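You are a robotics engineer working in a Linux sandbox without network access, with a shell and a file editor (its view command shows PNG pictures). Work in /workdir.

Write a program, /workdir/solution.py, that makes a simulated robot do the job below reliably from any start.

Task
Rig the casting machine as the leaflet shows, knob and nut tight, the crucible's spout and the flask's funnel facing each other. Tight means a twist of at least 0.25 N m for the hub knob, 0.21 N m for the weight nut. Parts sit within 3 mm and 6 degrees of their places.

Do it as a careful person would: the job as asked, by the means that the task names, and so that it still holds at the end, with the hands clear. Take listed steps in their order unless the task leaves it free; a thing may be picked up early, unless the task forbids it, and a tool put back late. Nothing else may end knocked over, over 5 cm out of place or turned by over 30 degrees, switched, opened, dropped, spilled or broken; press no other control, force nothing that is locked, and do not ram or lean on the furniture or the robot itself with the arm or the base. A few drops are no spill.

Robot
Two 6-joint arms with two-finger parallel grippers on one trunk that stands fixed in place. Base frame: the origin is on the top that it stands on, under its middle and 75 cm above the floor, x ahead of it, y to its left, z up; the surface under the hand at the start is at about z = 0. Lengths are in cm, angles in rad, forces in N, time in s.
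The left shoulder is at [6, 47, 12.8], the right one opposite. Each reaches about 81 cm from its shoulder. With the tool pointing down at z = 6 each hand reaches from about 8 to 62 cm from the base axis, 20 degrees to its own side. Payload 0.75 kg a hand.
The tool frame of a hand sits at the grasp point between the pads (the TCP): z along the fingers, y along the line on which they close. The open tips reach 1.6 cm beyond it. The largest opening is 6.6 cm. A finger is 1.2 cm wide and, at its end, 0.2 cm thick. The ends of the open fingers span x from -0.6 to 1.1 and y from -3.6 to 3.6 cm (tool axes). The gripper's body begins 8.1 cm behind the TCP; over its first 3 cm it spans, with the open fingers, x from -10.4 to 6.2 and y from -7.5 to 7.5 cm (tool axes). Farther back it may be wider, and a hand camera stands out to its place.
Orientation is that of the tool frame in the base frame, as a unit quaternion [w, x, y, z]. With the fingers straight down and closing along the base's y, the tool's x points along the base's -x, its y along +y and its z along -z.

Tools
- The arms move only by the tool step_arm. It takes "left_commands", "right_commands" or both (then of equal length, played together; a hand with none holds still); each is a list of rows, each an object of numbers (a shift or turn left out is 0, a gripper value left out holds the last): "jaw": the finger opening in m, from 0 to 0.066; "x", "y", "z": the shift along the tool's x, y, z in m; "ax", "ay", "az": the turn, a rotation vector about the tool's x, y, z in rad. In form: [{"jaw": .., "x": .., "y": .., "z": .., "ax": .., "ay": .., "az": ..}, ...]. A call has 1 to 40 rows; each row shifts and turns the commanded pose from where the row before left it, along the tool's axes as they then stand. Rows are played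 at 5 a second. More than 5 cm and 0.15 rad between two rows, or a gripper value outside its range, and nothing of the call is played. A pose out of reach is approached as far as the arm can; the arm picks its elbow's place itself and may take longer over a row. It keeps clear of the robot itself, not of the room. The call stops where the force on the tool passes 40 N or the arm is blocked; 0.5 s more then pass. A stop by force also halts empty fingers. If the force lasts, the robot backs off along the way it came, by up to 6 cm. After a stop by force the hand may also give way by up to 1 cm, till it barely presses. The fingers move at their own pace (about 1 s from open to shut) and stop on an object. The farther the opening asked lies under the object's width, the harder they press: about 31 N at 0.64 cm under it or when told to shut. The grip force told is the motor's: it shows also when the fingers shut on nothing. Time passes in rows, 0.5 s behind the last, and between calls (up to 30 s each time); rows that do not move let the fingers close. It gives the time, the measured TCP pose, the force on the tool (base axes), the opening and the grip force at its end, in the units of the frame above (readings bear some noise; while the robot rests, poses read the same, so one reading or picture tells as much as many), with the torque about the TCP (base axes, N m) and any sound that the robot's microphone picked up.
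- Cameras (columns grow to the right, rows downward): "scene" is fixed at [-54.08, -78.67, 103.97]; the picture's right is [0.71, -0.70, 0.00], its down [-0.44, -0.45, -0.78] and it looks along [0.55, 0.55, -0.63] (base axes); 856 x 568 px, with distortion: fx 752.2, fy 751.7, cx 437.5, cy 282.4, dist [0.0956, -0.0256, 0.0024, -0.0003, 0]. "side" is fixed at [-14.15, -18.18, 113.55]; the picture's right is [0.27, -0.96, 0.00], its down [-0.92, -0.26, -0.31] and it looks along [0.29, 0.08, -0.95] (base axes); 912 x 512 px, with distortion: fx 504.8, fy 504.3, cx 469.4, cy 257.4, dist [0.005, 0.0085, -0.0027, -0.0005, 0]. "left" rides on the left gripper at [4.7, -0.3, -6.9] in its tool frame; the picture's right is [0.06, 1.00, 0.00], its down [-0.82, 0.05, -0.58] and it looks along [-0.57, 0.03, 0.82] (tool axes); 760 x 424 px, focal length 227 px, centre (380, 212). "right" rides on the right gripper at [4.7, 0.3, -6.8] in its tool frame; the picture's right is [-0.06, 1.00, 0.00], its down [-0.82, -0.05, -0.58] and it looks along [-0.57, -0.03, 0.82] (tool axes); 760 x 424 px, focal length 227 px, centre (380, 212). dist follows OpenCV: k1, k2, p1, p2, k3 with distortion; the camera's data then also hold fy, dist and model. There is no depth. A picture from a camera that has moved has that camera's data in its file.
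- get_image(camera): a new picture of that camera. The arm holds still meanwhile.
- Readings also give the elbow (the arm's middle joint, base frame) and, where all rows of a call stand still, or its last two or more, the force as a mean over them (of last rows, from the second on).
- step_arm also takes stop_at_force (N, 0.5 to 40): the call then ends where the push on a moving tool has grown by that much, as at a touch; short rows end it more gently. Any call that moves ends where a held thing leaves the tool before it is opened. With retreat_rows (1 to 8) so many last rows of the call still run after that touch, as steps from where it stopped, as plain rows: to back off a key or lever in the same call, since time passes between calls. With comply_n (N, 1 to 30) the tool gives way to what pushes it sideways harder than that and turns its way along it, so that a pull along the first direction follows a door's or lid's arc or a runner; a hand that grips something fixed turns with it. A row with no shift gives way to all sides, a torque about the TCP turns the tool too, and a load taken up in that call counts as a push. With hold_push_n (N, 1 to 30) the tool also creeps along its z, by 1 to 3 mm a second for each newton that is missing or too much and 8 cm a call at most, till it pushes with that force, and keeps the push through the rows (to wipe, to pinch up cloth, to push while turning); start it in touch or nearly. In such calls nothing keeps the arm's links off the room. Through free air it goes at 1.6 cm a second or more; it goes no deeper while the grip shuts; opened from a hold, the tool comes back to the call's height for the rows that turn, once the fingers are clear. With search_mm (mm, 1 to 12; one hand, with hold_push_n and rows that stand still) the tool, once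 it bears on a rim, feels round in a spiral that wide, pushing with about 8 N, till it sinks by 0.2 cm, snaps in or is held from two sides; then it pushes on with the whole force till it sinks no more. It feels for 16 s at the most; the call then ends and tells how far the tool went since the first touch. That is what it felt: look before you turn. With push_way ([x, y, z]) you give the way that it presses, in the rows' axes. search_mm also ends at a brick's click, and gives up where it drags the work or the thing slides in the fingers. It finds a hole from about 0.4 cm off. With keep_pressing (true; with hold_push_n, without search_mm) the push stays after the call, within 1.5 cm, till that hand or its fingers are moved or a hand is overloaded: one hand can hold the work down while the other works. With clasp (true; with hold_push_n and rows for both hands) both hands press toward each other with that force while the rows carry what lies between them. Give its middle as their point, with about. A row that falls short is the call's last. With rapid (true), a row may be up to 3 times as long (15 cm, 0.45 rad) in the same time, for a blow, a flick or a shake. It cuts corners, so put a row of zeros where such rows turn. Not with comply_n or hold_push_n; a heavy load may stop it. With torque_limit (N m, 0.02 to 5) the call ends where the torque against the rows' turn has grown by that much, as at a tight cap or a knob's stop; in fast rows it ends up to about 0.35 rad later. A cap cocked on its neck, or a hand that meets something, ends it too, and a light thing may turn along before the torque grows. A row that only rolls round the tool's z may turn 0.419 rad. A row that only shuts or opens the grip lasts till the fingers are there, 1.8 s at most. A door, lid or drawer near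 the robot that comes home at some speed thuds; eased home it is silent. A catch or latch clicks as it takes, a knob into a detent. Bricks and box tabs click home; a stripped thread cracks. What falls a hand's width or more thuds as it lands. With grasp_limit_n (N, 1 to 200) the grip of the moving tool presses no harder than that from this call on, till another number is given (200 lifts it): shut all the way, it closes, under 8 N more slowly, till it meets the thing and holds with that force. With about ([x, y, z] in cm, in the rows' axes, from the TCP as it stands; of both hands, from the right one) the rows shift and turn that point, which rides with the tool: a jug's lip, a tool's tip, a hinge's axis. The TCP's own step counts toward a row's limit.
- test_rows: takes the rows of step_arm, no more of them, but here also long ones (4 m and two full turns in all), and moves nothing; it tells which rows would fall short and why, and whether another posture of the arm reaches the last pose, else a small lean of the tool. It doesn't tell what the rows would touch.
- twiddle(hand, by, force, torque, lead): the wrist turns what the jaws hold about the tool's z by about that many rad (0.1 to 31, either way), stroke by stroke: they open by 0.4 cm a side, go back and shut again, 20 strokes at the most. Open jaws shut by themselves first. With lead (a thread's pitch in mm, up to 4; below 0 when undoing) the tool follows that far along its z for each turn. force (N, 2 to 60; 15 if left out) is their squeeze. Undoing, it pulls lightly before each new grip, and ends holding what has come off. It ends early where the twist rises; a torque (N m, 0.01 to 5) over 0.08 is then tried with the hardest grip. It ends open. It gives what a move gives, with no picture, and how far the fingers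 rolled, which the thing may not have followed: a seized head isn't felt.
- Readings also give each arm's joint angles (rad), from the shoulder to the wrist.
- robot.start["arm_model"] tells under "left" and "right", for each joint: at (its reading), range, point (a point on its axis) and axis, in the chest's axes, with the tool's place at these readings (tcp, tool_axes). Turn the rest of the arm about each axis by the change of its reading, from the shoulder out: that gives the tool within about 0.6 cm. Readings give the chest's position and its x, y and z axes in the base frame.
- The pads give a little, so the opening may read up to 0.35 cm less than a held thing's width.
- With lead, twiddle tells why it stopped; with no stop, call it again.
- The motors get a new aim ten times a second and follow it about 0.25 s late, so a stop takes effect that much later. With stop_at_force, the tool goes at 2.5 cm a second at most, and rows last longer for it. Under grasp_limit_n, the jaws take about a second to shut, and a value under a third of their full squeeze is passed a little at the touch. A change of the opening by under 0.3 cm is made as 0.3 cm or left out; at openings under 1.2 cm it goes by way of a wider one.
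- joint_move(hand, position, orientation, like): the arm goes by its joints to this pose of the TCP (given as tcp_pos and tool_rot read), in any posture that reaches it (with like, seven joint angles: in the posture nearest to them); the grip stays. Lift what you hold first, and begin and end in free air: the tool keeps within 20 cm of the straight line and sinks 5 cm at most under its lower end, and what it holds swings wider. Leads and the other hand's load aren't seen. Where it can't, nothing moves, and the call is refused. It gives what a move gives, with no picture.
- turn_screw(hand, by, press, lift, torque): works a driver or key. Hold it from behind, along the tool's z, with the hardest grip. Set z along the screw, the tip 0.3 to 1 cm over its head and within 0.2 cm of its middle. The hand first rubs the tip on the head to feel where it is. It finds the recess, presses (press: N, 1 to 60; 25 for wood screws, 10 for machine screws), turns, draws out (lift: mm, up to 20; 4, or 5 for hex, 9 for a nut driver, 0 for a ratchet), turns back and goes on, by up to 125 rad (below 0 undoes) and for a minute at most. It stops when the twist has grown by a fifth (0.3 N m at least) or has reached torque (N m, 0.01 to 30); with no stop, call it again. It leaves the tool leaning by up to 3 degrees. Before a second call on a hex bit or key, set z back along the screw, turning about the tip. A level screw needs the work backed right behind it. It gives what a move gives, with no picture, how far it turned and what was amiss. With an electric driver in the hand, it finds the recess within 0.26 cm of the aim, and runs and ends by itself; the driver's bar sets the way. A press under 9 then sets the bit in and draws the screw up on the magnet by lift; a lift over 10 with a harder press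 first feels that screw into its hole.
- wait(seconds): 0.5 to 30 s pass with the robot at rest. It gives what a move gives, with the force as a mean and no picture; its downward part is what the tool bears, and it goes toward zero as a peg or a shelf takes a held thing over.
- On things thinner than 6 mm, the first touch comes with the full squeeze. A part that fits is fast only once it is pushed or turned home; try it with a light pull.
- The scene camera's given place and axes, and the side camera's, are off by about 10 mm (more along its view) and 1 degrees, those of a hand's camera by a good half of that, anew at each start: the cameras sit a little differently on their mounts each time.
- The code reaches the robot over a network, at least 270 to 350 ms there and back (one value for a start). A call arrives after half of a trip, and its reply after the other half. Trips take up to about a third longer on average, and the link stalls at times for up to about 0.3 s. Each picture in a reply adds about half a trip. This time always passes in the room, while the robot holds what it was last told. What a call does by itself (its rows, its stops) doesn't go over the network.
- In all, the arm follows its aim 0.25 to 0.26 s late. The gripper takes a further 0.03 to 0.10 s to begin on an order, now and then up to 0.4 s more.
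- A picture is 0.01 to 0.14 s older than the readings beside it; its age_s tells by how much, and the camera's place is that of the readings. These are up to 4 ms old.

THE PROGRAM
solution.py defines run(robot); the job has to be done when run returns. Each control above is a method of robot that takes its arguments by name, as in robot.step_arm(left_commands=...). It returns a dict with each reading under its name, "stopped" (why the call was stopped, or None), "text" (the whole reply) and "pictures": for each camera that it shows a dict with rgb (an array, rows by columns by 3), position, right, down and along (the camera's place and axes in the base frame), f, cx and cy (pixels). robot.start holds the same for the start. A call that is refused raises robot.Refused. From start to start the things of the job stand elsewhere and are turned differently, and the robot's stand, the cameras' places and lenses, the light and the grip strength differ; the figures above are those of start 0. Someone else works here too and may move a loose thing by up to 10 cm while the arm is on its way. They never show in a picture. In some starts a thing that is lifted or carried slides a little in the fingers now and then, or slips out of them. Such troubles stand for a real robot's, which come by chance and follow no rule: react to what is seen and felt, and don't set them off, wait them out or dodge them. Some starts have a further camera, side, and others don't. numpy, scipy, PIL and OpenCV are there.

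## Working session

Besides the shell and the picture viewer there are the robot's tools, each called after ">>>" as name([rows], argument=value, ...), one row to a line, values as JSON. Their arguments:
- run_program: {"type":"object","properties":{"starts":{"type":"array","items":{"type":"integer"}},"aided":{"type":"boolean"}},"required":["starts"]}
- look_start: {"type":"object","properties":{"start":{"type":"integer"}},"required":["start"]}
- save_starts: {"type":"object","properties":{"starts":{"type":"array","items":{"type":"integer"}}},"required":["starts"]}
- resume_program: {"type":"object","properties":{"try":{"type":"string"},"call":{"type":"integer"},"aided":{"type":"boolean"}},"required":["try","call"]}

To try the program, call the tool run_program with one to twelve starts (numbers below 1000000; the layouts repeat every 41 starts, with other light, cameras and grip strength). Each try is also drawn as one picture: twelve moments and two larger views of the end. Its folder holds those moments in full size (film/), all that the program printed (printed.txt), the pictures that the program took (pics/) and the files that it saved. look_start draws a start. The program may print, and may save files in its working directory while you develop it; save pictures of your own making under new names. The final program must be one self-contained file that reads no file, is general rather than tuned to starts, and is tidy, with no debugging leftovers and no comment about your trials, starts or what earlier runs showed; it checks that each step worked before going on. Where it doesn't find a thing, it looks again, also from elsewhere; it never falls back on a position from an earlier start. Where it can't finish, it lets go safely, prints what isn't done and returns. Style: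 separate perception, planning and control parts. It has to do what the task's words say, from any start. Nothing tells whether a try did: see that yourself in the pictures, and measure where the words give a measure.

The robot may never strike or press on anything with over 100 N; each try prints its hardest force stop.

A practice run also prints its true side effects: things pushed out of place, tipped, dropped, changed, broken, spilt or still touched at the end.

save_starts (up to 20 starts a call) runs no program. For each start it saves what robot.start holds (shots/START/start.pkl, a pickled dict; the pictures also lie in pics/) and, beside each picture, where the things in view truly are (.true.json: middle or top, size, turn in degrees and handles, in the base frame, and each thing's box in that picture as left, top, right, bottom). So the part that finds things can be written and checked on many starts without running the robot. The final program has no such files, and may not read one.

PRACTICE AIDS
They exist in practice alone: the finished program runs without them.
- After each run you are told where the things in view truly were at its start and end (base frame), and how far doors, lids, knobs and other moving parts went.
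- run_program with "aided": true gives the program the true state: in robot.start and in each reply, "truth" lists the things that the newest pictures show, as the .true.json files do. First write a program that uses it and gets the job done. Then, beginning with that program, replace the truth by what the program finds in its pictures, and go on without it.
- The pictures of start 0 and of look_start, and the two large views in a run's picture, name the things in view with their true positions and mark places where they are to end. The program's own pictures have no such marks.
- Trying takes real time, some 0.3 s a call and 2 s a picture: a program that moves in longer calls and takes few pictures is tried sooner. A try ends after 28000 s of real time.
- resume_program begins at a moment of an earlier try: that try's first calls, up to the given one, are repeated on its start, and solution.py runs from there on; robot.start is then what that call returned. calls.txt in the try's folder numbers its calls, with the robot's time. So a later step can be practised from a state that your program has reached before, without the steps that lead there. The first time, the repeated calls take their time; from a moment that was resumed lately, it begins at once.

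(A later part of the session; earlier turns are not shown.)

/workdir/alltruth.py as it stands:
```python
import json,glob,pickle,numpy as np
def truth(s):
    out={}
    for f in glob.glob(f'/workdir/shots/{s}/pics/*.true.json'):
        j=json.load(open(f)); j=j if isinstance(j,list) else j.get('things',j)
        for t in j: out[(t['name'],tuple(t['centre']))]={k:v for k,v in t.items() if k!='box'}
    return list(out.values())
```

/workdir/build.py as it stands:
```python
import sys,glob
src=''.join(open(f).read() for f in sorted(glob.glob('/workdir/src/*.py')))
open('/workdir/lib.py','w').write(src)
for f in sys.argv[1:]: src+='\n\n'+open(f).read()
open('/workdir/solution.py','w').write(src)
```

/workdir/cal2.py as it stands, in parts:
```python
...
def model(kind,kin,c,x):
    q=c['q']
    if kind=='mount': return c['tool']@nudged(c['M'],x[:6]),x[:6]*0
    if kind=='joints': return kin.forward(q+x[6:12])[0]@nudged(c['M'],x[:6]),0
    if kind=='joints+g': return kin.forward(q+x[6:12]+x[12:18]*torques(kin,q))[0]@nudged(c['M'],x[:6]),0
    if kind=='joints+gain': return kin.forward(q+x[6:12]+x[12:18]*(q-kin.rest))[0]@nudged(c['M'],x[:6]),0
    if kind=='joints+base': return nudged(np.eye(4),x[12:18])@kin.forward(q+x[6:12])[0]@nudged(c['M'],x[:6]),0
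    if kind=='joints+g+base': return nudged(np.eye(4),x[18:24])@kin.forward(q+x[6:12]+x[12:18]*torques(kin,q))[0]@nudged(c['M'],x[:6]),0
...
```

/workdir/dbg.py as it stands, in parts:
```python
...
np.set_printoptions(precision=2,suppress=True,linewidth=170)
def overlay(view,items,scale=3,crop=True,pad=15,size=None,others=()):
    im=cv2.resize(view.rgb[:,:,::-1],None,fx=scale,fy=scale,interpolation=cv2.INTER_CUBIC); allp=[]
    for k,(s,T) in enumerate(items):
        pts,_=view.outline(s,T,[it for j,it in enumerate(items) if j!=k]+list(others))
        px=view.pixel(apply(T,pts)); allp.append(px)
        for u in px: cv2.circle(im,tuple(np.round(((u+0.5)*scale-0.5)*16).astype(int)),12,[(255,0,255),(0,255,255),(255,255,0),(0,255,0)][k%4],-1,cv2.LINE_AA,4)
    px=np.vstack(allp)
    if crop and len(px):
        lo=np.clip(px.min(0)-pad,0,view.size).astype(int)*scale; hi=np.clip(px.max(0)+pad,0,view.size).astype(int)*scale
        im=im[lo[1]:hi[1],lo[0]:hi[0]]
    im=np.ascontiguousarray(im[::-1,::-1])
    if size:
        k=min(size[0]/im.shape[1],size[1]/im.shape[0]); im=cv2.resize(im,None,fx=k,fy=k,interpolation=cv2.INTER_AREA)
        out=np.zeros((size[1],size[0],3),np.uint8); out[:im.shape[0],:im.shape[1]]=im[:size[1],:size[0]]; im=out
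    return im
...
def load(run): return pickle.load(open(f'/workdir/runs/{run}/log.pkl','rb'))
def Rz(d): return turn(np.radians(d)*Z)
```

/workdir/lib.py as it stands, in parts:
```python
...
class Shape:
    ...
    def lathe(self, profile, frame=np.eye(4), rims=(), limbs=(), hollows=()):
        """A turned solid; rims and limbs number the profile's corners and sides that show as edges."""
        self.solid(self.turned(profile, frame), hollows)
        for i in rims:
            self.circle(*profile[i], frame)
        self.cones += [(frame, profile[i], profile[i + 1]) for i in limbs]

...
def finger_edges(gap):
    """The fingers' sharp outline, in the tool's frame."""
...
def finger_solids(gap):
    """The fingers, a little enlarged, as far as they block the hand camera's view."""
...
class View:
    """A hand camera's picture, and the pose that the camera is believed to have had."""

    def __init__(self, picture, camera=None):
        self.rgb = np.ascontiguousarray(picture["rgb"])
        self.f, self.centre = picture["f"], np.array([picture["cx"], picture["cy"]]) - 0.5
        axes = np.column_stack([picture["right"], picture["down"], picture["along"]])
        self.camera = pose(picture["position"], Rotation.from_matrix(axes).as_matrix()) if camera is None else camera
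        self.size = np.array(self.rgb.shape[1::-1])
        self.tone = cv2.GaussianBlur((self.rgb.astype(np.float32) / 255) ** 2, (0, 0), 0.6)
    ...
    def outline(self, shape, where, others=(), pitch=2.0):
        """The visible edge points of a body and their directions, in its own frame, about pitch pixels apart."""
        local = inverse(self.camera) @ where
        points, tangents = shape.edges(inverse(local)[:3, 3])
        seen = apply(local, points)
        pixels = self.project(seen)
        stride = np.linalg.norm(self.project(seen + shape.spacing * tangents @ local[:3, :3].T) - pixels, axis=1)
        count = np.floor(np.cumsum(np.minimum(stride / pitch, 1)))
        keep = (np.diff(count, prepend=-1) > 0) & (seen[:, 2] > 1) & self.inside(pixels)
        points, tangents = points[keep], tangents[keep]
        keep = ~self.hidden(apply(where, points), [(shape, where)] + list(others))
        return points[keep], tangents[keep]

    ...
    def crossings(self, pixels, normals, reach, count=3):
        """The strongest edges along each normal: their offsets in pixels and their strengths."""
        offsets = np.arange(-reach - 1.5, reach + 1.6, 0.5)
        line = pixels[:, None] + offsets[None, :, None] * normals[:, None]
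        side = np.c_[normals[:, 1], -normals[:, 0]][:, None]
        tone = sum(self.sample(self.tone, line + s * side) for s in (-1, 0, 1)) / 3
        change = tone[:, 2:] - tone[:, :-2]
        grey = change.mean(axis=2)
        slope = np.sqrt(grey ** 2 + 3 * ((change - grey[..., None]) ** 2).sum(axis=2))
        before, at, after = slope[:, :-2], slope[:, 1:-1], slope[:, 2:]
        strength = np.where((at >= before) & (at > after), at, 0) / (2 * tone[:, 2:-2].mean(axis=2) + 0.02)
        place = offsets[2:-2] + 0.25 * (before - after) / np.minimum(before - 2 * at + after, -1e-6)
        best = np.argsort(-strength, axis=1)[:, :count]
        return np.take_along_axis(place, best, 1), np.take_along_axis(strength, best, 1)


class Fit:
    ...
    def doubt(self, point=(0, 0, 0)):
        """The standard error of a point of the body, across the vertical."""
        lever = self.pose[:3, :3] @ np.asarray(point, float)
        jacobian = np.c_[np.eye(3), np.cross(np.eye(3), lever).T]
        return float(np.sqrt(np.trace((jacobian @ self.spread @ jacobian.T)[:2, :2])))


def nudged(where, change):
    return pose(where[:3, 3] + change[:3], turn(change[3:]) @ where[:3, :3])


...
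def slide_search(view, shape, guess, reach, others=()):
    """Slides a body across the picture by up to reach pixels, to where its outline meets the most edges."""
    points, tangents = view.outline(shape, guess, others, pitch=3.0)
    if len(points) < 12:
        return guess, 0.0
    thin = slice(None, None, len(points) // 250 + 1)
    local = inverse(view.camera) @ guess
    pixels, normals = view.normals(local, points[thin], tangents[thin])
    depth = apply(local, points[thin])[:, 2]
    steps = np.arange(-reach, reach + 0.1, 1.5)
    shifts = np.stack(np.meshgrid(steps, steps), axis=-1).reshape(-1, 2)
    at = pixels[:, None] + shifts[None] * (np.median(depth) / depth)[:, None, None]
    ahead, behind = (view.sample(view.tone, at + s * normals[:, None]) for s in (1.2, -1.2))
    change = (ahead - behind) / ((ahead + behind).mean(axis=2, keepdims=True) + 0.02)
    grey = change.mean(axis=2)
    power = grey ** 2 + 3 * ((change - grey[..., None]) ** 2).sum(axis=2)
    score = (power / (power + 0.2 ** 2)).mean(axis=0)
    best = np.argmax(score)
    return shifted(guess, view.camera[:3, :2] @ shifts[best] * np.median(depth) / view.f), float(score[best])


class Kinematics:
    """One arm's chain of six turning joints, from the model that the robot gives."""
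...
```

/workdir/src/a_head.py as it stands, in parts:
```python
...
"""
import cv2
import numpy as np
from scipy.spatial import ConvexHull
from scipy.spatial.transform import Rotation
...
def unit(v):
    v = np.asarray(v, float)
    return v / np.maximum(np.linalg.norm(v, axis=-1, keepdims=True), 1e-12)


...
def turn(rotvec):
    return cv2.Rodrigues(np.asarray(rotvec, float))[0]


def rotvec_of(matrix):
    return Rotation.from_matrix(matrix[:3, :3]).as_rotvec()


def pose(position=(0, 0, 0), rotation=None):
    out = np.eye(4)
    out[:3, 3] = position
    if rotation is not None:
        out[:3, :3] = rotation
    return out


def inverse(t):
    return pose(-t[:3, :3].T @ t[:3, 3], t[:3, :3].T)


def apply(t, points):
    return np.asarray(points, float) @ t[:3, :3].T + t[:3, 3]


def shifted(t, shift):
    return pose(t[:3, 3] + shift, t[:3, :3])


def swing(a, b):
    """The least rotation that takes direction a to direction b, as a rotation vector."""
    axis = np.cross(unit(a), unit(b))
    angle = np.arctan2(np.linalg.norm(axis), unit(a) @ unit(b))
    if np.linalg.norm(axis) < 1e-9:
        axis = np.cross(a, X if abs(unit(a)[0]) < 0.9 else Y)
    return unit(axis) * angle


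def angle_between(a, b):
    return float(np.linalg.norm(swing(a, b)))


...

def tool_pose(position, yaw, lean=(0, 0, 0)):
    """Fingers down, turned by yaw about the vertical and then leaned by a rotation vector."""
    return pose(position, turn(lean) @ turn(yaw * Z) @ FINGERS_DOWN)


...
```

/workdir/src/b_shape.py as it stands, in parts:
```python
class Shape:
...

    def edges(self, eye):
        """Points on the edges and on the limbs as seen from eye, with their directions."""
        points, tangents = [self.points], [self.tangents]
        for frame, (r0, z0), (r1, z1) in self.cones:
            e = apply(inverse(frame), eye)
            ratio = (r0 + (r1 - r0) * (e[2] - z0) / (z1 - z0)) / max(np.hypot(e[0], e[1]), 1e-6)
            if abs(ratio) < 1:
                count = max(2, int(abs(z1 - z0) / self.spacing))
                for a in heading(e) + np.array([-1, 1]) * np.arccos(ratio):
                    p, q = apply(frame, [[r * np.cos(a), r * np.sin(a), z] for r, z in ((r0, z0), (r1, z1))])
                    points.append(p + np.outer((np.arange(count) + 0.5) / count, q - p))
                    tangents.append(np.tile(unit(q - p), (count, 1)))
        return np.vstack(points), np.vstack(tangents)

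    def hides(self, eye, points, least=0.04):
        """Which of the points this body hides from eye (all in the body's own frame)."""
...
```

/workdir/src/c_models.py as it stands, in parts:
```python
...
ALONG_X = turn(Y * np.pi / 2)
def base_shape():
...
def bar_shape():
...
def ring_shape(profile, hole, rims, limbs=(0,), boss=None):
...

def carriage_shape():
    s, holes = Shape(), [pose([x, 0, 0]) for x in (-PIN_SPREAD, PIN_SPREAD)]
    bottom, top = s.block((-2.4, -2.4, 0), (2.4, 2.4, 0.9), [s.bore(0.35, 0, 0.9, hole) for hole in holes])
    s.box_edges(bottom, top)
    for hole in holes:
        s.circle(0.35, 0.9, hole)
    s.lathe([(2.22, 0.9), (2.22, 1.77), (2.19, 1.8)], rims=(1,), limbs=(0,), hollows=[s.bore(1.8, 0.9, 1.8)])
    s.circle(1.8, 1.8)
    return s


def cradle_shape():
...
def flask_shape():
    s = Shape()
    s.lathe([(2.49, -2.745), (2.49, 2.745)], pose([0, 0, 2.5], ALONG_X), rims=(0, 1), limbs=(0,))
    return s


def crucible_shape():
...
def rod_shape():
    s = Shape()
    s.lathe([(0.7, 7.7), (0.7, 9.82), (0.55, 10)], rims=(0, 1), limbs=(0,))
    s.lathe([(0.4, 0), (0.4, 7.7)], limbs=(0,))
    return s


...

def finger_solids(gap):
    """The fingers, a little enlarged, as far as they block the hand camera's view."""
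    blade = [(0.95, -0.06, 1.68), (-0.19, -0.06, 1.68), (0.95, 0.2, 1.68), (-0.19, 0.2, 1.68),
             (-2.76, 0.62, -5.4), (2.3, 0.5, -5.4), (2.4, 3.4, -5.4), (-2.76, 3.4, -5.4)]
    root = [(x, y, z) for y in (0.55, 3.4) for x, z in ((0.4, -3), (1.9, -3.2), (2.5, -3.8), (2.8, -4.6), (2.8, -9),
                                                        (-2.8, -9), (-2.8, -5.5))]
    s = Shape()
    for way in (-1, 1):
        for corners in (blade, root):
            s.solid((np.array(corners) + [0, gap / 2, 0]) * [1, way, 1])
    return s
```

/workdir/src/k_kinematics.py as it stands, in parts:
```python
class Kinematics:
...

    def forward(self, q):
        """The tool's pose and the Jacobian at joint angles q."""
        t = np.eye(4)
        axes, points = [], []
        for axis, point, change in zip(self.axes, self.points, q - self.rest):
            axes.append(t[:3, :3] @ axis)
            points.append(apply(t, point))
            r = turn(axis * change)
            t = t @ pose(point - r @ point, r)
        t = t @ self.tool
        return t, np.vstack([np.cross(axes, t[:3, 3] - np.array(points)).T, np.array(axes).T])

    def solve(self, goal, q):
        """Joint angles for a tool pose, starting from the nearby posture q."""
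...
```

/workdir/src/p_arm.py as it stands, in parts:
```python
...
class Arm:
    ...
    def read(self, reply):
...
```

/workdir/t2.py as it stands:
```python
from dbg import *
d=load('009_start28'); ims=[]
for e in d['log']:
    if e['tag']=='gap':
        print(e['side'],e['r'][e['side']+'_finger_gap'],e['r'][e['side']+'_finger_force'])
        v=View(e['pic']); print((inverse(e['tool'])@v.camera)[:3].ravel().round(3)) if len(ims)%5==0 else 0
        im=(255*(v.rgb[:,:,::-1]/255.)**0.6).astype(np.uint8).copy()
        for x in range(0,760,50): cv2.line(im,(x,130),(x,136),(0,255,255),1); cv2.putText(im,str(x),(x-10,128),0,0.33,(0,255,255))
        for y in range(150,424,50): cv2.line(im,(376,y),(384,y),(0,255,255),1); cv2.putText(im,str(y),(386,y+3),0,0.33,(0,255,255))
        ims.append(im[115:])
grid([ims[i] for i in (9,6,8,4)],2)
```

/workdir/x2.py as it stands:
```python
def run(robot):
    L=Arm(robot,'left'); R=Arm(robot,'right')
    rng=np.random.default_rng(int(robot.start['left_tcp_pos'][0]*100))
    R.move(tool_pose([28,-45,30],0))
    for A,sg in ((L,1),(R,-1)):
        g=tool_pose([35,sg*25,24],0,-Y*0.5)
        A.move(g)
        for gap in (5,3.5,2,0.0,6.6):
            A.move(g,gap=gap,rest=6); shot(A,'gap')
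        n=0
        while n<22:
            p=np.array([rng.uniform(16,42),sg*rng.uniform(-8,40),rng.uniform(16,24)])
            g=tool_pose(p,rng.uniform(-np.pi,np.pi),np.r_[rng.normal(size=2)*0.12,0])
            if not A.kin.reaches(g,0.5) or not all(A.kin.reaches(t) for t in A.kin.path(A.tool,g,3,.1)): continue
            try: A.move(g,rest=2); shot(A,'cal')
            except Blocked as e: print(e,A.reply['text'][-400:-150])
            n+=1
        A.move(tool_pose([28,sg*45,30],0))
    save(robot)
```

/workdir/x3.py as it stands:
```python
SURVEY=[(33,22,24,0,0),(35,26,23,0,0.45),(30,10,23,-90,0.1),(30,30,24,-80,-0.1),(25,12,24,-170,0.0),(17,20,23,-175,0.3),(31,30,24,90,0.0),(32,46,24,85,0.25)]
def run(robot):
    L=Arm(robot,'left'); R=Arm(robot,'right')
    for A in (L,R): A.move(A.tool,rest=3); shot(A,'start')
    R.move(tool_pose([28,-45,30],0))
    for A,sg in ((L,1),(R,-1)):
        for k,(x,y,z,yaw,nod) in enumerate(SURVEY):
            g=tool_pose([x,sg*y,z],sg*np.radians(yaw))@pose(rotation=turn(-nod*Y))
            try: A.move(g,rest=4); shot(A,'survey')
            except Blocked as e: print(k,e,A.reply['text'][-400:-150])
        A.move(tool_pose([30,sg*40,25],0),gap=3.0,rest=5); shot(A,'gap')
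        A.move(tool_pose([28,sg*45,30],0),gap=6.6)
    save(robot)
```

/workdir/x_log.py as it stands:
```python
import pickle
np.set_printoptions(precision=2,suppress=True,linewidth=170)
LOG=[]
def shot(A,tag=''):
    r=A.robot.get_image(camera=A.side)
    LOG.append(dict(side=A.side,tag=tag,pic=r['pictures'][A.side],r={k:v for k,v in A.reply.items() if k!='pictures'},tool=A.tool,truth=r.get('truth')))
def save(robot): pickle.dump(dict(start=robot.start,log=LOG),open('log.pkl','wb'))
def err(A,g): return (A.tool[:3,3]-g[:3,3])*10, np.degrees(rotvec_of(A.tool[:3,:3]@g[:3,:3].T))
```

```bash
cd /workdir && mkdir -p old && cp -r src old/src_0220 && mv an1.py an2.py an3.py an3b.py t1.py t2.py t3.py x1.py x2.py xlib.py kin.py dump.py old/ 
python3 - <<'E'
import re
p='/workdir/src/a_head.py'; s=open(p).read()
s=s.replace('import cv2\nimport numpy as np\nfrom scipy.spatial import ConvexHull','import copy\nimport functools\n\nimport cv2\nimport numpy as np\nfrom scipy.spatial import ConvexHull')
s=s.replace('''def swing(a, b):''','''def nudged(t, change):
    """A pose shifted, and turned about its own origin, by six numbers in the outer axes."""
    return pose(t[:3, 3] + change[:3], turn(change[3:]) @ t[:3, :3])


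def difference(a, b):
    return np.r_[a[:3, 3] - b[:3, 3], rotvec_of(a[:3, :3] @ b[:3, :3].T)]


def swing(a, b):''')
s=s.replace('''def tool_pose(''','''def tilt(t):
    return angle_between(t[:3, 2], Z)


def tool_pose(''')
open(p,'w').write(s)

p='/workdir/src/b_shape.py'; s=open(p).read()
s=s.replace('''    def edges(self, eye):''','''    @functools.cached_property
    def ball(self):
        """The middle and the radius of a ball around the whole body."""
        corners = np.vstack(self.hulls)
        middle = (corners.min(axis=0) + corners.max(axis=0)) / 2
        return middle, np.linalg.norm(corners - middle, axis=1).max()

    def edges(self, eye):''')
open(p,'w').write(s)

p='/workdir/src/k_kinematics.py'; s=open(p).read()
s=s.replace('''    def forward(self, q):''','''    def corrected(self, errors):
        """This chain with six offsets of its joints, a shift and a lean of its foot, and a misplaced tool."""
        foot = nudged(pose(self.shoulder), np.r_[errors[6:11], 0]) @ pose(-self.shoulder)
        true = copy.copy(self)
        true.rest, true.points, true.axes = self.rest - errors[:6], apply(foot, self.points), self.axes @ foot[:3, :3].T
        true.tool = foot @ self.tool @ nudged(np.eye(4), errors[11:])
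        true.shoulder = true.points[1]
        return true

    def forward(self, q):''')
open(p,'w').write(s)
E
git mv 2>/dev/null; mv src/k_kinematics.py src/b2_kinematics.py; mv src/b_shape.py src/b1_shape.py
cat > src/d_view.py <<'E'


# ======================================================================================
# Perception: pictures, and bodies fitted to their edges
# ======================================================================================

class View:
    """A hand camera's picture, and the pose that the camera is believed to have had."""

    def __init__(self, picture, camera):
        self.rgb = np.ascontiguousarray(picture["rgb"])
        self.f, self.centre = picture["f"], np.array([picture["cx"], picture["cy"]]) - 0.5
        self.size = np.array(self.rgb.shape[1::-1])
        self.tone = cv2.GaussianBlur((self.rgb.astype(np.float32) / 255) ** 2, (0, 0), 0.6)
        self.camera = camera
        self.blockers = []

    def project(self, local):
        return self.centre + self.f * local[..., :2] / np.maximum(local[..., 2:], 1e-3)

    def pixel(self, points):
        return self.project(apply(inverse(self.camera), points))

    def inside(self, pixels, margin=2):
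        return np.all((pixels >= margin) & (pixels <= self.size - 1 - margin), axis=-1)

    def rays(self, pixels):
        pixels = np.asarray(pixels, float)
        local = np.concatenate([(pixels - self.centre) / self.f, np.ones(pixels.shape[:-1] + (1,))], axis=-1)
        return local @ self.camera[:3, :3].T

    def on_level(self, pixels, z):
        rays = self.rays(pixels)
        return self.camera[:3, 3] + rays * (z - self.camera[2, 3]) / np.minimum(rays[..., 2:], -1e-3)

    def depth(self, point):
        return (point - self.camera[:3, 3]) @ self.camera[:3, 2]

    @staticmethod
    def sample(image, pixels):
        pixels = pixels.astype(np.float32)
        return cv2.remap(image, pixels[..., 0], pixels[..., 1], cv2.INTER_LINEAR, borderMode=cv2.BORDER_REPLICATE)

    def hidden(self, points, others=(), least=0.04):
        """Which points lie behind one of the other (shape, pose), or behind what rides with the camera."""
        hidden, eye = np.zeros(len(points), bool), self.camera[:3, 3]
        ways = unit(points - eye)
        for shape, where in [(shape, self.camera @ local) for shape, local in self.blockers] + list(others):
            to, radius = apply(where, shape.ball[0]) - eye, shape.ball[1]
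            near = np.flatnonzero(~hidden & (to @ to - np.maximum(ways @ to, 0) ** 2 < radius ** 2))
            if near.size:
                back = inverse(where)
                hidden[near] = shape.hides(apply(back, eye), apply(back, points[near]), least)
        return hidden

    def outline(self, shape, where, others=(), pitch=2.0):
        """The visible edge points of a body and their directions, in its own frame, about pitch pixels apart."""
        local = inverse(self.camera) @ where
        points, tangents = shape.edges(inverse(local)[:3, 3])
        seen = apply(local, points)
        pixels = self.project(seen)
        stride = np.linalg.norm(self.project(seen + shape.spacing * tangents @ local[:3, :3].T) - pixels, axis=1)
        count = np.floor(np.cumsum(np.minimum(stride / pitch, 1)))
        keep = (np.diff(count, prepend=-1) > 0) & (seen[:, 2] > 1) & self.inside(pixels)
        points, tangents = points[keep], tangents[keep]
        keep = ~self.hidden(apply(where, points), [(shape, where)] + list(others))
        return points[keep], tangents[keep]

    def normals(self, where, points, tangents):
        """The pixels of a body's edge points, and the edges' normals there."""
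        pixels = self.pixel(apply(where, points))
        along = unit(self.pixel(apply(where, points + 0.01 * tangents)) - pixels)
        return pixels, np.c_[-along[:, 1], along[:, 0]]

    def crossings(self, pixels, normals, reach, count=3):
        """The strongest edges along each normal: their offsets in pixels and their strengths."""
        offsets = np.arange(-reach - 1.5, reach + 1.6, 0.5)
        line = pixels[:, None] + offsets[None, :, None] * normals[:, None]
        side = np.c_[normals[:, 1], -normals[:, 0]][:, None]
        tone = sum(self.sample(self.tone, line + s * side) for s in (-1, 0, 1)) / 3
        change = tone[:, 2:] - tone[:, :-2]
        grey = change.mean(axis=2)
        slope = np.sqrt(grey ** 2 + 3 * ((change - grey[..., None]) ** 2).sum(axis=2))
        before, at, after = slope[:, :-2], slope[:, 1:-1], slope[:, 2:]
        strength = np.where((at >= before) & (at > after), at, 0) / (2 * tone[:, 2:-2].mean(axis=2) + 0.02)
        place = offsets[2:-2] + 0.25 * (before - after) / np.minimum(before - 2 * at + after, -1e-6)
        best = np.argsort(-strength, axis=1)[:, :count]
        return np.take_along_axis(place, best, 1), np.take_along_axis(strength, best, 1)


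class Match:
    """A body's outline in one picture, and the edges that lie within reach pixels of it."""

    FEWEST = 12

    def __init__(self, view, shape, where, others, reach):
        self.view = view
        self.points, tangents = view.outline(shape, where, others)
        self.count = len(self.points)
        if self:
            self.pixels, self.normals = view.normals(where, self.points, tangents)
            self.offsets, strengths = view.crossings(self.pixels, self.normals, reach)
            self.merits = (strengths ** 2 / (strengths ** 2 + 0.06 ** 2)
                           * np.sqrt(strengths / (strengths.max(axis=1, keepdims=True) + 1e-6)))

    def __bool__(self):
        return self.count >= self.FEWEST

    def gaps(self, where, width):
        """How far each outline point lies from its likeliest edge, and how much that edge counts."""
        moved = np.sum((self.view.pixel(apply(where, self.points)) - self.pixels) * self.normals, axis=1)
        gaps = self.offsets - moved[:, None]
        merits = self.merits / (1 + (gaps / width) ** 2) ** 2
        pick = np.arange(self.count), np.argmax(merits, axis=1)
        return gaps[pick], merits[pick]

    def support(self, where):
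        """The share of the outline that lies on an edge."""
        return float(self.gaps(where, 1.2)[1].mean())

    def equations(self, where, width):
        """The normal equations for nudging the body onto the edges."""
        gaps, weights = self.gaps(where, width)
        view, levers = self.view, self.points @ where[:3, :3].T
        seen = apply(inverse(view.camera), levers + where[:3, 3])
        slopes = view.f / seen[:, 2:] * np.c_[self.normals, -np.sum(self.normals * seen[:, :2], axis=1) / seen[:, 2]]
        slopes = slopes @ view.camera[:3, :3].T
        jacobian = np.c_[slopes, np.cross(levers, slopes)]
        weighted = jacobian.T * (weights / width ** 2)
        return weighted @ jacobian, weighted @ gaps


class Fit:
    """A body's pose as found in pictures.

    support is the share of its visible outline that lies on an edge, count the number of outline
    points, and spread the covariance of a nudge to the pose.
    """

    def __init__(self, where, support=0.0, count=0, spread=np.eye(6)):
        self.pose, self.support, self.count, self.spread = where, support, count, spread

    def doubt(self, point=(0, 0, 0)):
        """The standard error of a point of the body, across the vertical."""
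        lever = self.pose[:3, :3] @ np.asarray(point, float)
        jacobian = np.c_[np.eye(3), np.cross(np.eye(3), lever).T]
        return float(np.sqrt(np.trace((jacobian @ self.spread @ jacobian.T)[:2, :2])))


def narrowing(reach):
    return np.geomspace(reach * 0.8, max(0.3 * reach, 0.7), 4)


def fit_edges(views, shape, guess, sigma, others=(), reaches=(6, 3, 2), prior=None):
    """Refines a body's pose until its outline lies on the pictures' edges.

    sigma holds the standard errors of the prior pose (the guess, if none is given): three shifts, three turns.
    """
    where, prior = guess, guess if prior is None else prior
    pull = np.diag(1 / np.asarray(sigma, float) ** 2)
    for reach in reaches:
        matches = list(filter(None, (Match(view, shape, where, others, reach) for view in views)))
        if not matches:
            return Fit(guess)
        for width in narrowing(reach):
            information, push = map(sum, zip(*(match.equations(where, width) for match in matches)))
            where = nudged(where, np.linalg.solve(information + pull, push + pull @ difference(prior, where)))
    counts = [match.count for match in matches]
    return Fit(where, np.average([match.support(where) for match in matches], weights=counts), sum(counts),
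               np.linalg.inv(information + pull))


def slide_search(view, shape, guess, reach, others=()):
    """Slides a body across the picture by up to reach pixels, to where its outline meets the most edges."""
    points, tangents = view.outline(shape, guess, others, pitch=3.0)
    if len(points) < Match.FEWEST:
        return guess, 0.0
    thin = slice(None, None, len(points) // 200 + 1)
    pixels, normals = view.normals(guess, points[thin], tangents[thin])
    depth = view.depth(apply(guess, points[thin]))
    steps = np.arange(-reach, reach + 0.1, 1.5)
    shifts = np.stack(np.meshgrid(steps, steps), axis=-1).reshape(-1, 2)
    at = pixels[:, None] + shifts[None] * (np.median(depth) / depth)[:, None, None]
    ahead, behind = (view.sample(view.tone, at + s * normals[:, None]) for s in (1.2, -1.2))
    mean = np.full(3, 1 / 3, np.float32)
    change = (ahead - behind) / ((ahead + behind) @ mean + 0.02)[..., None]
    power = (change * change) @ (9 * mean) - 8 * (change @ mean) ** 2
    score = (power / (power + 0.2 ** 2)).mean(axis=0)
    best = np.argmax(score)
    return shifted(guess, view.camera[:3, :2] @ shifts[best] * np.median(depth) / view.f), float(score[best])


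class Eye:
    """Where an arm's fingers and camera truly are at given joint readings; learnt from the pictures."""

    SIGMA = np.r_[[0.02] * 3, [0.05] * 3, [0.6] * 3, [0.006] * 2, 0.1, 0.1, 0.25, [0.005] * 3]

    def __init__(self, model, mount):
        self.model, self.kin, self.mount = model, model, mount
        self.errors = np.zeros(self.SIGMA.size)

    def find_mount(self, pictures, gap):
        """Finds the camera's place on the hand from the outline of the fingers."""
        views, fingers = [View(picture, self.mount) for picture in pictures], finger_edges(gap)
        guess = max((slide_search(view, fingers, np.eye(4), 30) for view in views[:3]), key=lambda found: found[1])[0]
        fit = fit_edges(views, fingers, guess, [0.5] * 3 + [0.01] * 3, reaches=(12, 8, 6, 3, 2), prior=np.eye(4))
        self.mount = inverse(fit.pose) @ self.mount
        return fit

    def camera(self, q):
        return self.kin.forward(q)[0] @ self.mount

    def jacobian(self, q):
        camera = self.camera(q)
        return np.column_stack([difference(self.model.corrected(self.errors + step).forward(q)[0] @ self.mount, camera)
                                for step in 1e-4 * np.eye(self.errors.size)]) / 1e-4

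    def prior(self):
        return self.SIGMA, -self.errors

    def nudge(self, change):
        self.errors = self.errors + change
        self.kin = self.model.corrected(self.errors)


class Shot(View):
    """A view whose camera may stand a little off from where the arm's readings put it."""

    SIGMA = np.array([0.07] * 3 + [0.003] * 3)

    def __init__(self, picture, eye, q, gap):
        super().__init__(picture, eye.camera(q))
        self.eye, self.q = eye, q
        self.blockers = [(finger_solids(gap), inverse(eye.mount))]

    @property
    def tool(self):
        return self.camera @ inverse(self.eye.mount)

    def prior(self):
        return self.SIGMA, difference(self.eye.camera(self.q), self.camera)

    def nudge(self, change):
        self.camera = nudged(self.camera, change)


def adjust(shots, things, eyes, reaches, rest=()):
    """Nudges cameras, things and the eyes' errors together until all outlines lie on the pictures' edges."""
    blocks = list(shots) + list(things) + list(eyes)
    ends = np.cumsum([block.prior()[0].size for block in blocks])
    slot = {block: np.arange(end - block.prior()[0].size, end) for block, end in zip(blocks, ends)}
    for reach in reaches:
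        bodies = {thing: (thing.shape, thing.pose) for thing in list(things) + list(rest)}
        matches = [(thing, Match(shot, *bodies[thing], [bodies[b] for b in bodies if b is not thing], reach))
                   for shot in shots for thing in things if thing.may_show_in(shot)]
        slopes = {shot: shot.eye.jacobian(shot.q) for shot in shots if shot.eye in slot}
        for width in narrowing(reach):
            information, push = np.zeros((ends[-1], ends[-1])), np.zeros(ends[-1])

            def add(index, jacobian, weight, drive):
                information[np.ix_(index, index)] += jacobian.T @ weight @ jacobian
                push[index] += jacobian.T @ drive

            for block in blocks:
                sigma, strain = block.prior()
                index, jacobian = slot[block], np.eye(sigma.size)
                if block in slopes:
                    index, jacobian = np.r_[index, slot[block.eye]], np.c_[jacobian, -slopes[block]]
                add(index, jacobian, np.diag(sigma ** -2.0), strain / sigma ** 2)
            for thing, match in matches:
                if match:
                    carried = np.eye(6)
                    carried[:3, 3:] = np.cross(np.eye(3), thing.pose[:3, 3] - match.view.camera[:3, 3]).T
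                    add(np.r_[slot[thing], slot[match.view]], np.c_[np.eye(6), -carried], *match.equations(thing.pose, width))
            change = np.linalg.solve(information, push)
            for block in blocks:
                block.nudge(change[slot[block]])
E
./py - <<'E'
from dbg import *
from alltruth import truth
for s in range(40):
    T=truth(s); 
    print(s,[(t['name'].split()[-1][:5],t['tilt']) for t in T if t['tilt']>2])
E
```

```text
0 [('knob', 44), ('nut', 40)]
1 [('arm', 3)]
2 []
3 []
4 []
5 [('count', 19)]
6 [('arm', 12), ('washe', 23), ('nut', 53)]
7 []
8 [('arm', 3)]
9 [('arm', 5)]
10 [('flask', 125), ('knob', 5)]
11 [('flask', 61), ('nut', 15)]
12 [('arm', 19)]
13 []
14 [('arm', 4), ('count', 24)]
15 [('nut', 90)]
16 [('arm', 13), ('count', 21)]
17 [('arm', 6)]
18 []
19 [('arm', 4)]
20 [('arm', 13)]
21 [('nut', 36)]
22 [('flask', 152)]
23 [('arm', 6), ('count', 11)]
24 [('arm', 15)]
25 [('flask', 94)]
26 []
27 [('flask', 177)]
28 []
29 []
30 []
31 []
32 [('arm', 3)]
33 []
34 [('arm', 24), ('count', 20), ('nut', 10)]
35 [('arm', 20)]
36 []
37 [('flask', 113)]
38 [('count', 27)]
39 []
```

```bash
cd /workdir && python3 - <<'E'
p='/workdir/src/c_models.py'; s=open(p).read()
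s=s.replace("s.lathe([(2.49, -2.745), (2.49, 2.745)], pose([0, 0, 2.5], ALONG_X), rims=(0, 1), limbs=(0,))","s.lathe([(2.49, -2.745), (2.49, 2.745)], pose(rotation=ALONG_X), rims=(0, 1), limbs=(0,))")
s=s.replace('''def carriage_shape():''','''def washer_shape():
    return ring_shape([(1.49, 0), (1.49, 0.78), (1.47, 0.8)], 0.57, rims=(2,), limbs=())


def weight_shape():
    return ring_shape([(2.28, 0.05), (2.28, 1.3), (2.24, 1.38)], 0.49, rims=(0, 2))


def knob_shape():
    return ring_shape([(1.98, 0.85), (1.98, 2.05), (1.85, 2.2)], 0.67, rims=(0, 1, 2), boss=1.15)


def nut_shape():
    return ring_shape([(1.48, 0.52), (1.48, 1.55), (1.45, 1.6)], 0.44, rims=(0, 2), boss=0.88)


def carriage_shape():''')
s=s.replace('''def finger_solids(gap):''','''@functools.lru_cache(maxsize=8)
def finger_solids(gap):''')
open(p,'w').write(s)
E
cat > src/e_scene.py <<'E'


class Thing:
    """One body in the room: its pose, and what is expected of that pose."""

    def __init__(self, kind, where):
        self.kind, self.shape, self.pose = kind, kind.shape, where
        self.expected, self.sigma = where, np.array([3, 3, 3, 0.3, 0.3, 0.3])

    @property
    def middle(self):
        return apply(self.pose, self.shape.ball[0])

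    def may_show_in(self, view):
        depth, radius = view.depth(self.middle), self.shape.ball[1]
        return (depth > -radius / 2 and np.linalg.norm(self.middle - view.camera[:3, 3]) < 45 + radius
                and view.inside(view.pixel(self.middle), -view.f * radius / max(depth, 1)))

    def prior(self):
        return self.sigma, difference(self.expected, self.pose)

    def nudge(self, change):
        self.pose = nudged(self.pose, change)
E
python3 build.py x_log.py x3.py
cat > off.py <<'E'
# offline helpers on survey logs
from dbg import *
import time,types
SH=dict(base=base_shape(),bar=bar_shape(),washer=washer_shape(),weight=weight_shape(),knob=knob_shape(),nut=nut_shape(),carriage=carriage_shape(),cradle=cradle_shape(),flask=flask_shape(),crucible=crucible_shape(),rod=rod_shape())
names={'casting arm':'bar','thick washer':'washer','counterweight':'weight','hub knob':'knob','weight nut':'nut','stop rod':'rod','flask cradle':'cradle','plaster flask':'flask','crucible carriage':'carriage','crucible':'crucible'}
def all_truth(d):
    out={}
    for T in [d['start']['truth']]+[e['truth'] for e in d['log'] if e.get('truth')]:
        for t in T: out[(t['name'],)+tuple(np.round(np.array(t['centre'])/1.5) if t['name']=='counterweight' else ())]=t
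    return list(out.values())
def truth_pose(t):
    c=np.array(t['centre'],float); R=Rz(t['yaw']); o=c-[0,0,t['size'][2]/2]; n=names.get(t['name'])
    if n=='crucible': o-=R[:,0]*0.75
    if n=='bar': o-=R[:,0]*1.8
    if n=='flask': o=c
    return pose(o,R)
def nominal_mount(start,side):
    p=start['pictures'][side]; kin=Kinematics(start,side)
    q=np.array(start[side+'_joint angles'])[Kinematics.JOINTS]
    cam=pose(p['position'],Rotation.from_matrix(np.column_stack([p['right'],p['down'],p['along']])).as_matrix())
    return inverse(kin.forward(q)[0])@cam
def shots_of(d,verbose=False):
    eyes={}; shots=[]
    for side in('left','right'):
        E=eyes[side]=Eye(Kinematics(d['start'],side),nominal_mount(d['start'],side)); m0=E.mount
        es=[e for e in d['log'] if e['side']==side and e['tag']=='survey']
        F=E.find_mount([e['pic'] for e in es],np.mean([e['r'][side+'_finger_gap'] for e in es]))
        if verbose: print(side,'mount %.2f'%F.support,difference(E.mount,m0)*[1,1,1,57,57,57],np.sqrt(np.diag(F.spread))*[1,1,1,57,57,57])
        for e in es: shots.append(Shot(e['pic'],E,np.array(e['r'][side+'_joint angles'])[Kinematics.JOINTS],6.6))
    return eyes,shots
RUNS=[0,2,3,5,6,10,11,15,16,22,29]
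E
sed -i 's/^def overlay(view,items/def overlay(view,items/' dbg.py
cat > /tmp/a.py <<'E'
from off import *
for s in RUNS:
    d=load('010_start%d'%s); t=time.time(); eyes,shots=shots_of(d,True); print(s,time.time()-t)
E
./py /tmp/a.py
```

```text
Traceback (most recent call last):
  File "/tmp/a.py", line 3, in <module>
    d=load('010_start%d'%s); t=time.time(); eyes,shots=shots_of(d,True); print(s,time.time()-t)
                                                       ~~~~~~~~^^^^^^^^
  File "/workdir/off.py", line 27, in shots_of
    F=E.find_mount([e['pic'] for e in es],np.mean([e['r'][side+'_finger_gap'] for e in es]))
  File "/workdir/lib.py", line 646, in find_mount
    guess = max((slide_search(view, fingers, np.eye(4), 30) for view in views[:3]), key=lambda found: found[1])[0]
            ~~~^^^^^^^^^^^^^^^^^^^^^^^^^^^^^^^^^^^^^^^^^^^^^^^^^^^^^^^^^^^^^^^^^^^^^^^^^^^^^^^^^^^^^^^^^^^^^^^^
  File "/workdir/lib.py", line 646, in <genexpr>
    guess = max((slide_search(view, fingers, np.eye(4), 30) for view in views[:3]), key=lambda found: found[1])[0]
                 ~~~~~~~~~~~~^^^^^^^^^^^^^^^^^^^^^^^^^^^^^^
  File "/workdir/lib.py", line 616, in slide_search
    points, tangents = view.outline(shape, guess, others, pitch=3.0)
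                       ~~~~~~~~~~~~^^^^^^^^^^^^^^^^^^^^^^^^^^^^^^^^^
  File "/workdir/lib.py", line 507, in outline
    keep = ~self.hidden(apply(where, points), [(shape, where)] + list(others))
            ~~~~~~~~~~~^^^^^^^^^^^^^^^^^^^^^^^^^^^^^^^^^^^^^^^^^^^^^^^^^^^^^^^
  File "/workdir/lib.py", line 490, in hidden
    to, radius = apply(where, shape.ball[0]) - eye, shape.ball[1]
                              ^^^^^^^^^^
  File "/workdir/lib.py", line 172, in ball
    corners = np.vstack(self.hulls)
ValueError: need at least one array to concatenate
```

```bash
cd /workdir && sed -i 's/corners = np.vstack(self.hulls)$/corners = np.vstack(self.hulls + [self.points])/' src/b1_shape.py && python3 build.py x_log.py x3.py && ./py /tmp/a.py
```

```text
left mount 0.89 [-0.05 -0.24 -0.22  0.16  0.09  0.17] [0.   0.   0.   0.03 0.03 0.02]
right mount 0.61 [-0.31  0.64  0.32  1.19 -0.58  0.03] [0.   0.   0.01 0.04 0.03 0.03]
0 0.26723814010620117
left mount 0.50 [-0.6  -0.61 -0.47 -0.67  0.23 -1.24] [0.   0.   0.01 0.04 0.04 0.05]
right mount 0.90 [-0.36  0.08 -0.56 -0.4  -0.53  0.39] [0.   0.   0.   0.03 0.03 0.02]
2 0.27254343032836914
left mount 0.90 [ 0.08 -0.45 -0.25 -0.24 -0.2  -0.31] [0.   0.   0.   0.03 0.03 0.02]
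right mount 0.89 [ 0.41  0.16  0.23 -0.06 -0.54 -0.12] [0.   0.   0.   0.03 0.03 0.03]
3 0.25598621368408203
left mount 0.57 [-0.36 -0.87 -0.12 -1.03 -0.04 -1.18] [0.   0.   0.01 0.05 0.04 0.03]
right mount 0.87 [-0.47  0.31 -0.24  0.12 -0.64  0.58] [0.   0.   0.   0.03 0.02 0.02]
5 0.24797916412353516
left mount 0.91 [-0.3  -0.02  0.25 -0.11 -0.13 -0.95] [0.   0.   0.   0.02 0.02 0.02]
right mount 0.73 [-0.34 -0.76 -0.01 -0.3  -0.02 -1.74] [0.   0.   0.   0.03 0.03 0.02]
6 0.2552776336669922
left mount 0.90 [ 0.83  0.19 -0.29 -0.54 -0.59 -0.5 ] [0.   0.   0.   0.03 0.03 0.03]
right mount 0.89 [-0.06 -0.6   0.55 -0.46 -0.34  0.24] [0.   0.   0.   0.03 0.03 0.02]
10 0.24483323097229004
left mount 0.91 [-0.09  0.56 -0.63 -0.97  0.04 -0.48] [0.   0.   0.   0.03 0.03 0.02]
right mount 0.91 [ 0.39  0.02 -0.42 -0.06 -0.45 -0.28] [0.   0.   0.   0.03 0.03 0.02]
11 0.2461833953857422
left mount 0.90 [ 0.52 -0.61  0.19 -0.29 -0.17 -0.14] [0.   0.   0.   0.03 0.03 0.03]
right mount 0.89 [ 0.02 -0.17  0.1  -0.26 -0.26 -0.39] [0.   0.   0.   0.03 0.03 0.02]
15 0.2595069408416748
left mount 0.77 [ 0.35  0.48  0.42  0.55 -0.07  2.05] [0.   0.   0.   0.04 0.03 0.03]
right mount 0.69 [ 0.24  0.61  0.4   1.51 -0.26  1.52] [0.   0.   0.   0.04 0.04 0.03]
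16 0.2982325553894043
left mount 0.91 [ 0.46 -0.27  0.36 -0.22 -0.16  0.16] [0.   0.   0.   0.03 0.03 0.03]
right mount 0.91 [ 0.32  0.49  0.21  0.65 -0.32  0.23] [0.   0.   0.   0.03 0.03 0.02]
22 0.2585740089416504
left mount 0.92 [ 0.36 -0.14  0.12 -0.21 -0.16  0.69] [0.   0.   0.   0.03 0.03 0.02]
right mount 0.89 [ 0.25  0.27  0.12 -0.26  0.05 -0.48] [0.   0.   0.   0.03 0.03 0.02]
29 0.3119814395904541
```

```bash
cd /workdir && python3 - <<'E'
p='/workdir/src/d_view.py'; s=open(p).read()
a=s.index('        views, fingers = [View(picture'); b=s.index('        self.mount = inverse(fit.pose)')
s=s[:a]+'''        blend = np.sqrt(np.mean([picture["rgb"].astype(np.float32) ** 2 for picture in pictures], axis=0))
        view, fingers = View(dict(pictures[0], rgb=blend), self.mount), finger_edges(gap)
        guesses = [slide_search(view, fingers, pose(depth * self.mount[:3, 2]), 36)[0] for depth in np.arange(-1, 1.1, 0.25)]
        fit = max((fit_edges([view], fingers, guess, [0.5] * 3 + [0.01] * 3, reaches=(8, 6, 3, 2), prior=np.eye(4))
                   for guess in guesses), key=lambda found: found.support)
'''+s[b:]
open(p,'w').write(s)
E
python3 build.py x_log.py x3.py && ./py /tmp/a.py
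```

```text
left mount 0.94 [-0.05 -0.25 -0.21  0.15  0.09  0.16] [0.   0.   0.01 0.07 0.07 0.06]
right mount 0.93 [-0.4   0.43  0.62  0.84 -0.56 -0.54] [0.   0.   0.01 0.07 0.06 0.05]
0 0.40963029861450195
left mount 0.94 [-0.31 -0.41  0.9  -0.28  0.11 -0.25] [0.   0.   0.01 0.07 0.06 0.05]
right mount 0.94 [-0.36  0.08 -0.55 -0.4  -0.53  0.39] [0.   0.   0.01 0.07 0.07 0.05]
2 0.3953099250793457
left mount 0.94 [ 0.08 -0.45 -0.25 -0.24 -0.18 -0.3 ] [0.   0.   0.01 0.07 0.07 0.06]
right mount 0.95 [ 0.4   0.16  0.24 -0.06 -0.54 -0.13] [0.   0.   0.01 0.08 0.07 0.07]
3 0.3836557865142822
left mount 0.92 [-0.61 -0.29  0.85 -0.46 -0.16  0.12] [0.   0.   0.01 0.07 0.06 0.04]
right mount 0.93 [-0.47  0.31 -0.23  0.11 -0.64  0.56] [0.   0.   0.01 0.07 0.07 0.05]
5 0.36721110343933105
left mount 0.94 [-0.3  -0.02  0.25 -0.1  -0.14 -0.94] [0.   0.   0.01 0.07 0.06 0.05]
right mount 0.94 [ 0.01 -0.24 -1.09  0.28 -0.05 -0.38] [0.   0.   0.01 0.08 0.08 0.06]
6 0.37543725967407227
left mount 0.95 [ 0.82  0.2  -0.29 -0.53 -0.58 -0.49] [0.   0.   0.01 0.08 0.08 0.08]
right mount 0.93 [-0.06 -0.6   0.55 -0.45 -0.33  0.24] [0.   0.   0.01 0.08 0.07 0.06]
10 0.37812137603759766
left mount 0.93 [-0.09  0.56 -0.63 -0.94  0.04 -0.46] [0.   0.   0.01 0.07 0.07 0.05]
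right mount 0.94 [ 0.39  0.02 -0.41 -0.05 -0.45 -0.28] [0.   0.   0.01 0.08 0.08 0.06]
11 0.37959837913513184
left mount 0.95 [ 0.52 -0.61  0.2  -0.28 -0.16 -0.14] [0.   0.   0.01 0.08 0.07 0.07]
right mount 0.94 [ 0.02 -0.17  0.1  -0.26 -0.26 -0.4 ] [0.   0.   0.01 0.07 0.07 0.06]
15 0.3865046501159668
left mount 0.95 [ 0.68 -0.2  -0.5  -0.36 -0.06 -0.2 ] [0.   0.   0.01 0.08 0.08 0.08]
right mount 0.95 [ 0.67 -0.03 -0.68  0.57 -0.32 -0.68] [0.   0.   0.01 0.08 0.08 0.07]
16 0.386737585067749
left mount 0.95 [ 0.46 -0.27  0.37 -0.22 -0.16  0.15] [0.   0.   0.01 0.08 0.08 0.07]
right mount 0.95 [ 0.32  0.48  0.21  0.62 -0.31  0.21] [0.   0.   0.01 0.08 0.07 0.07]
22 0.38901734352111816
left mount 0.95 [ 0.36 -0.14  0.13 -0.21 -0.16  0.68] [0.   0.   0.01 0.07 0.07 0.06]
right mount 0.94 [ 0.25  0.27  0.12 -0.26  0.05 -0.47] [0.   0.   0.01 0.07 0.07 0.06]
29 0.3750803470611572
```

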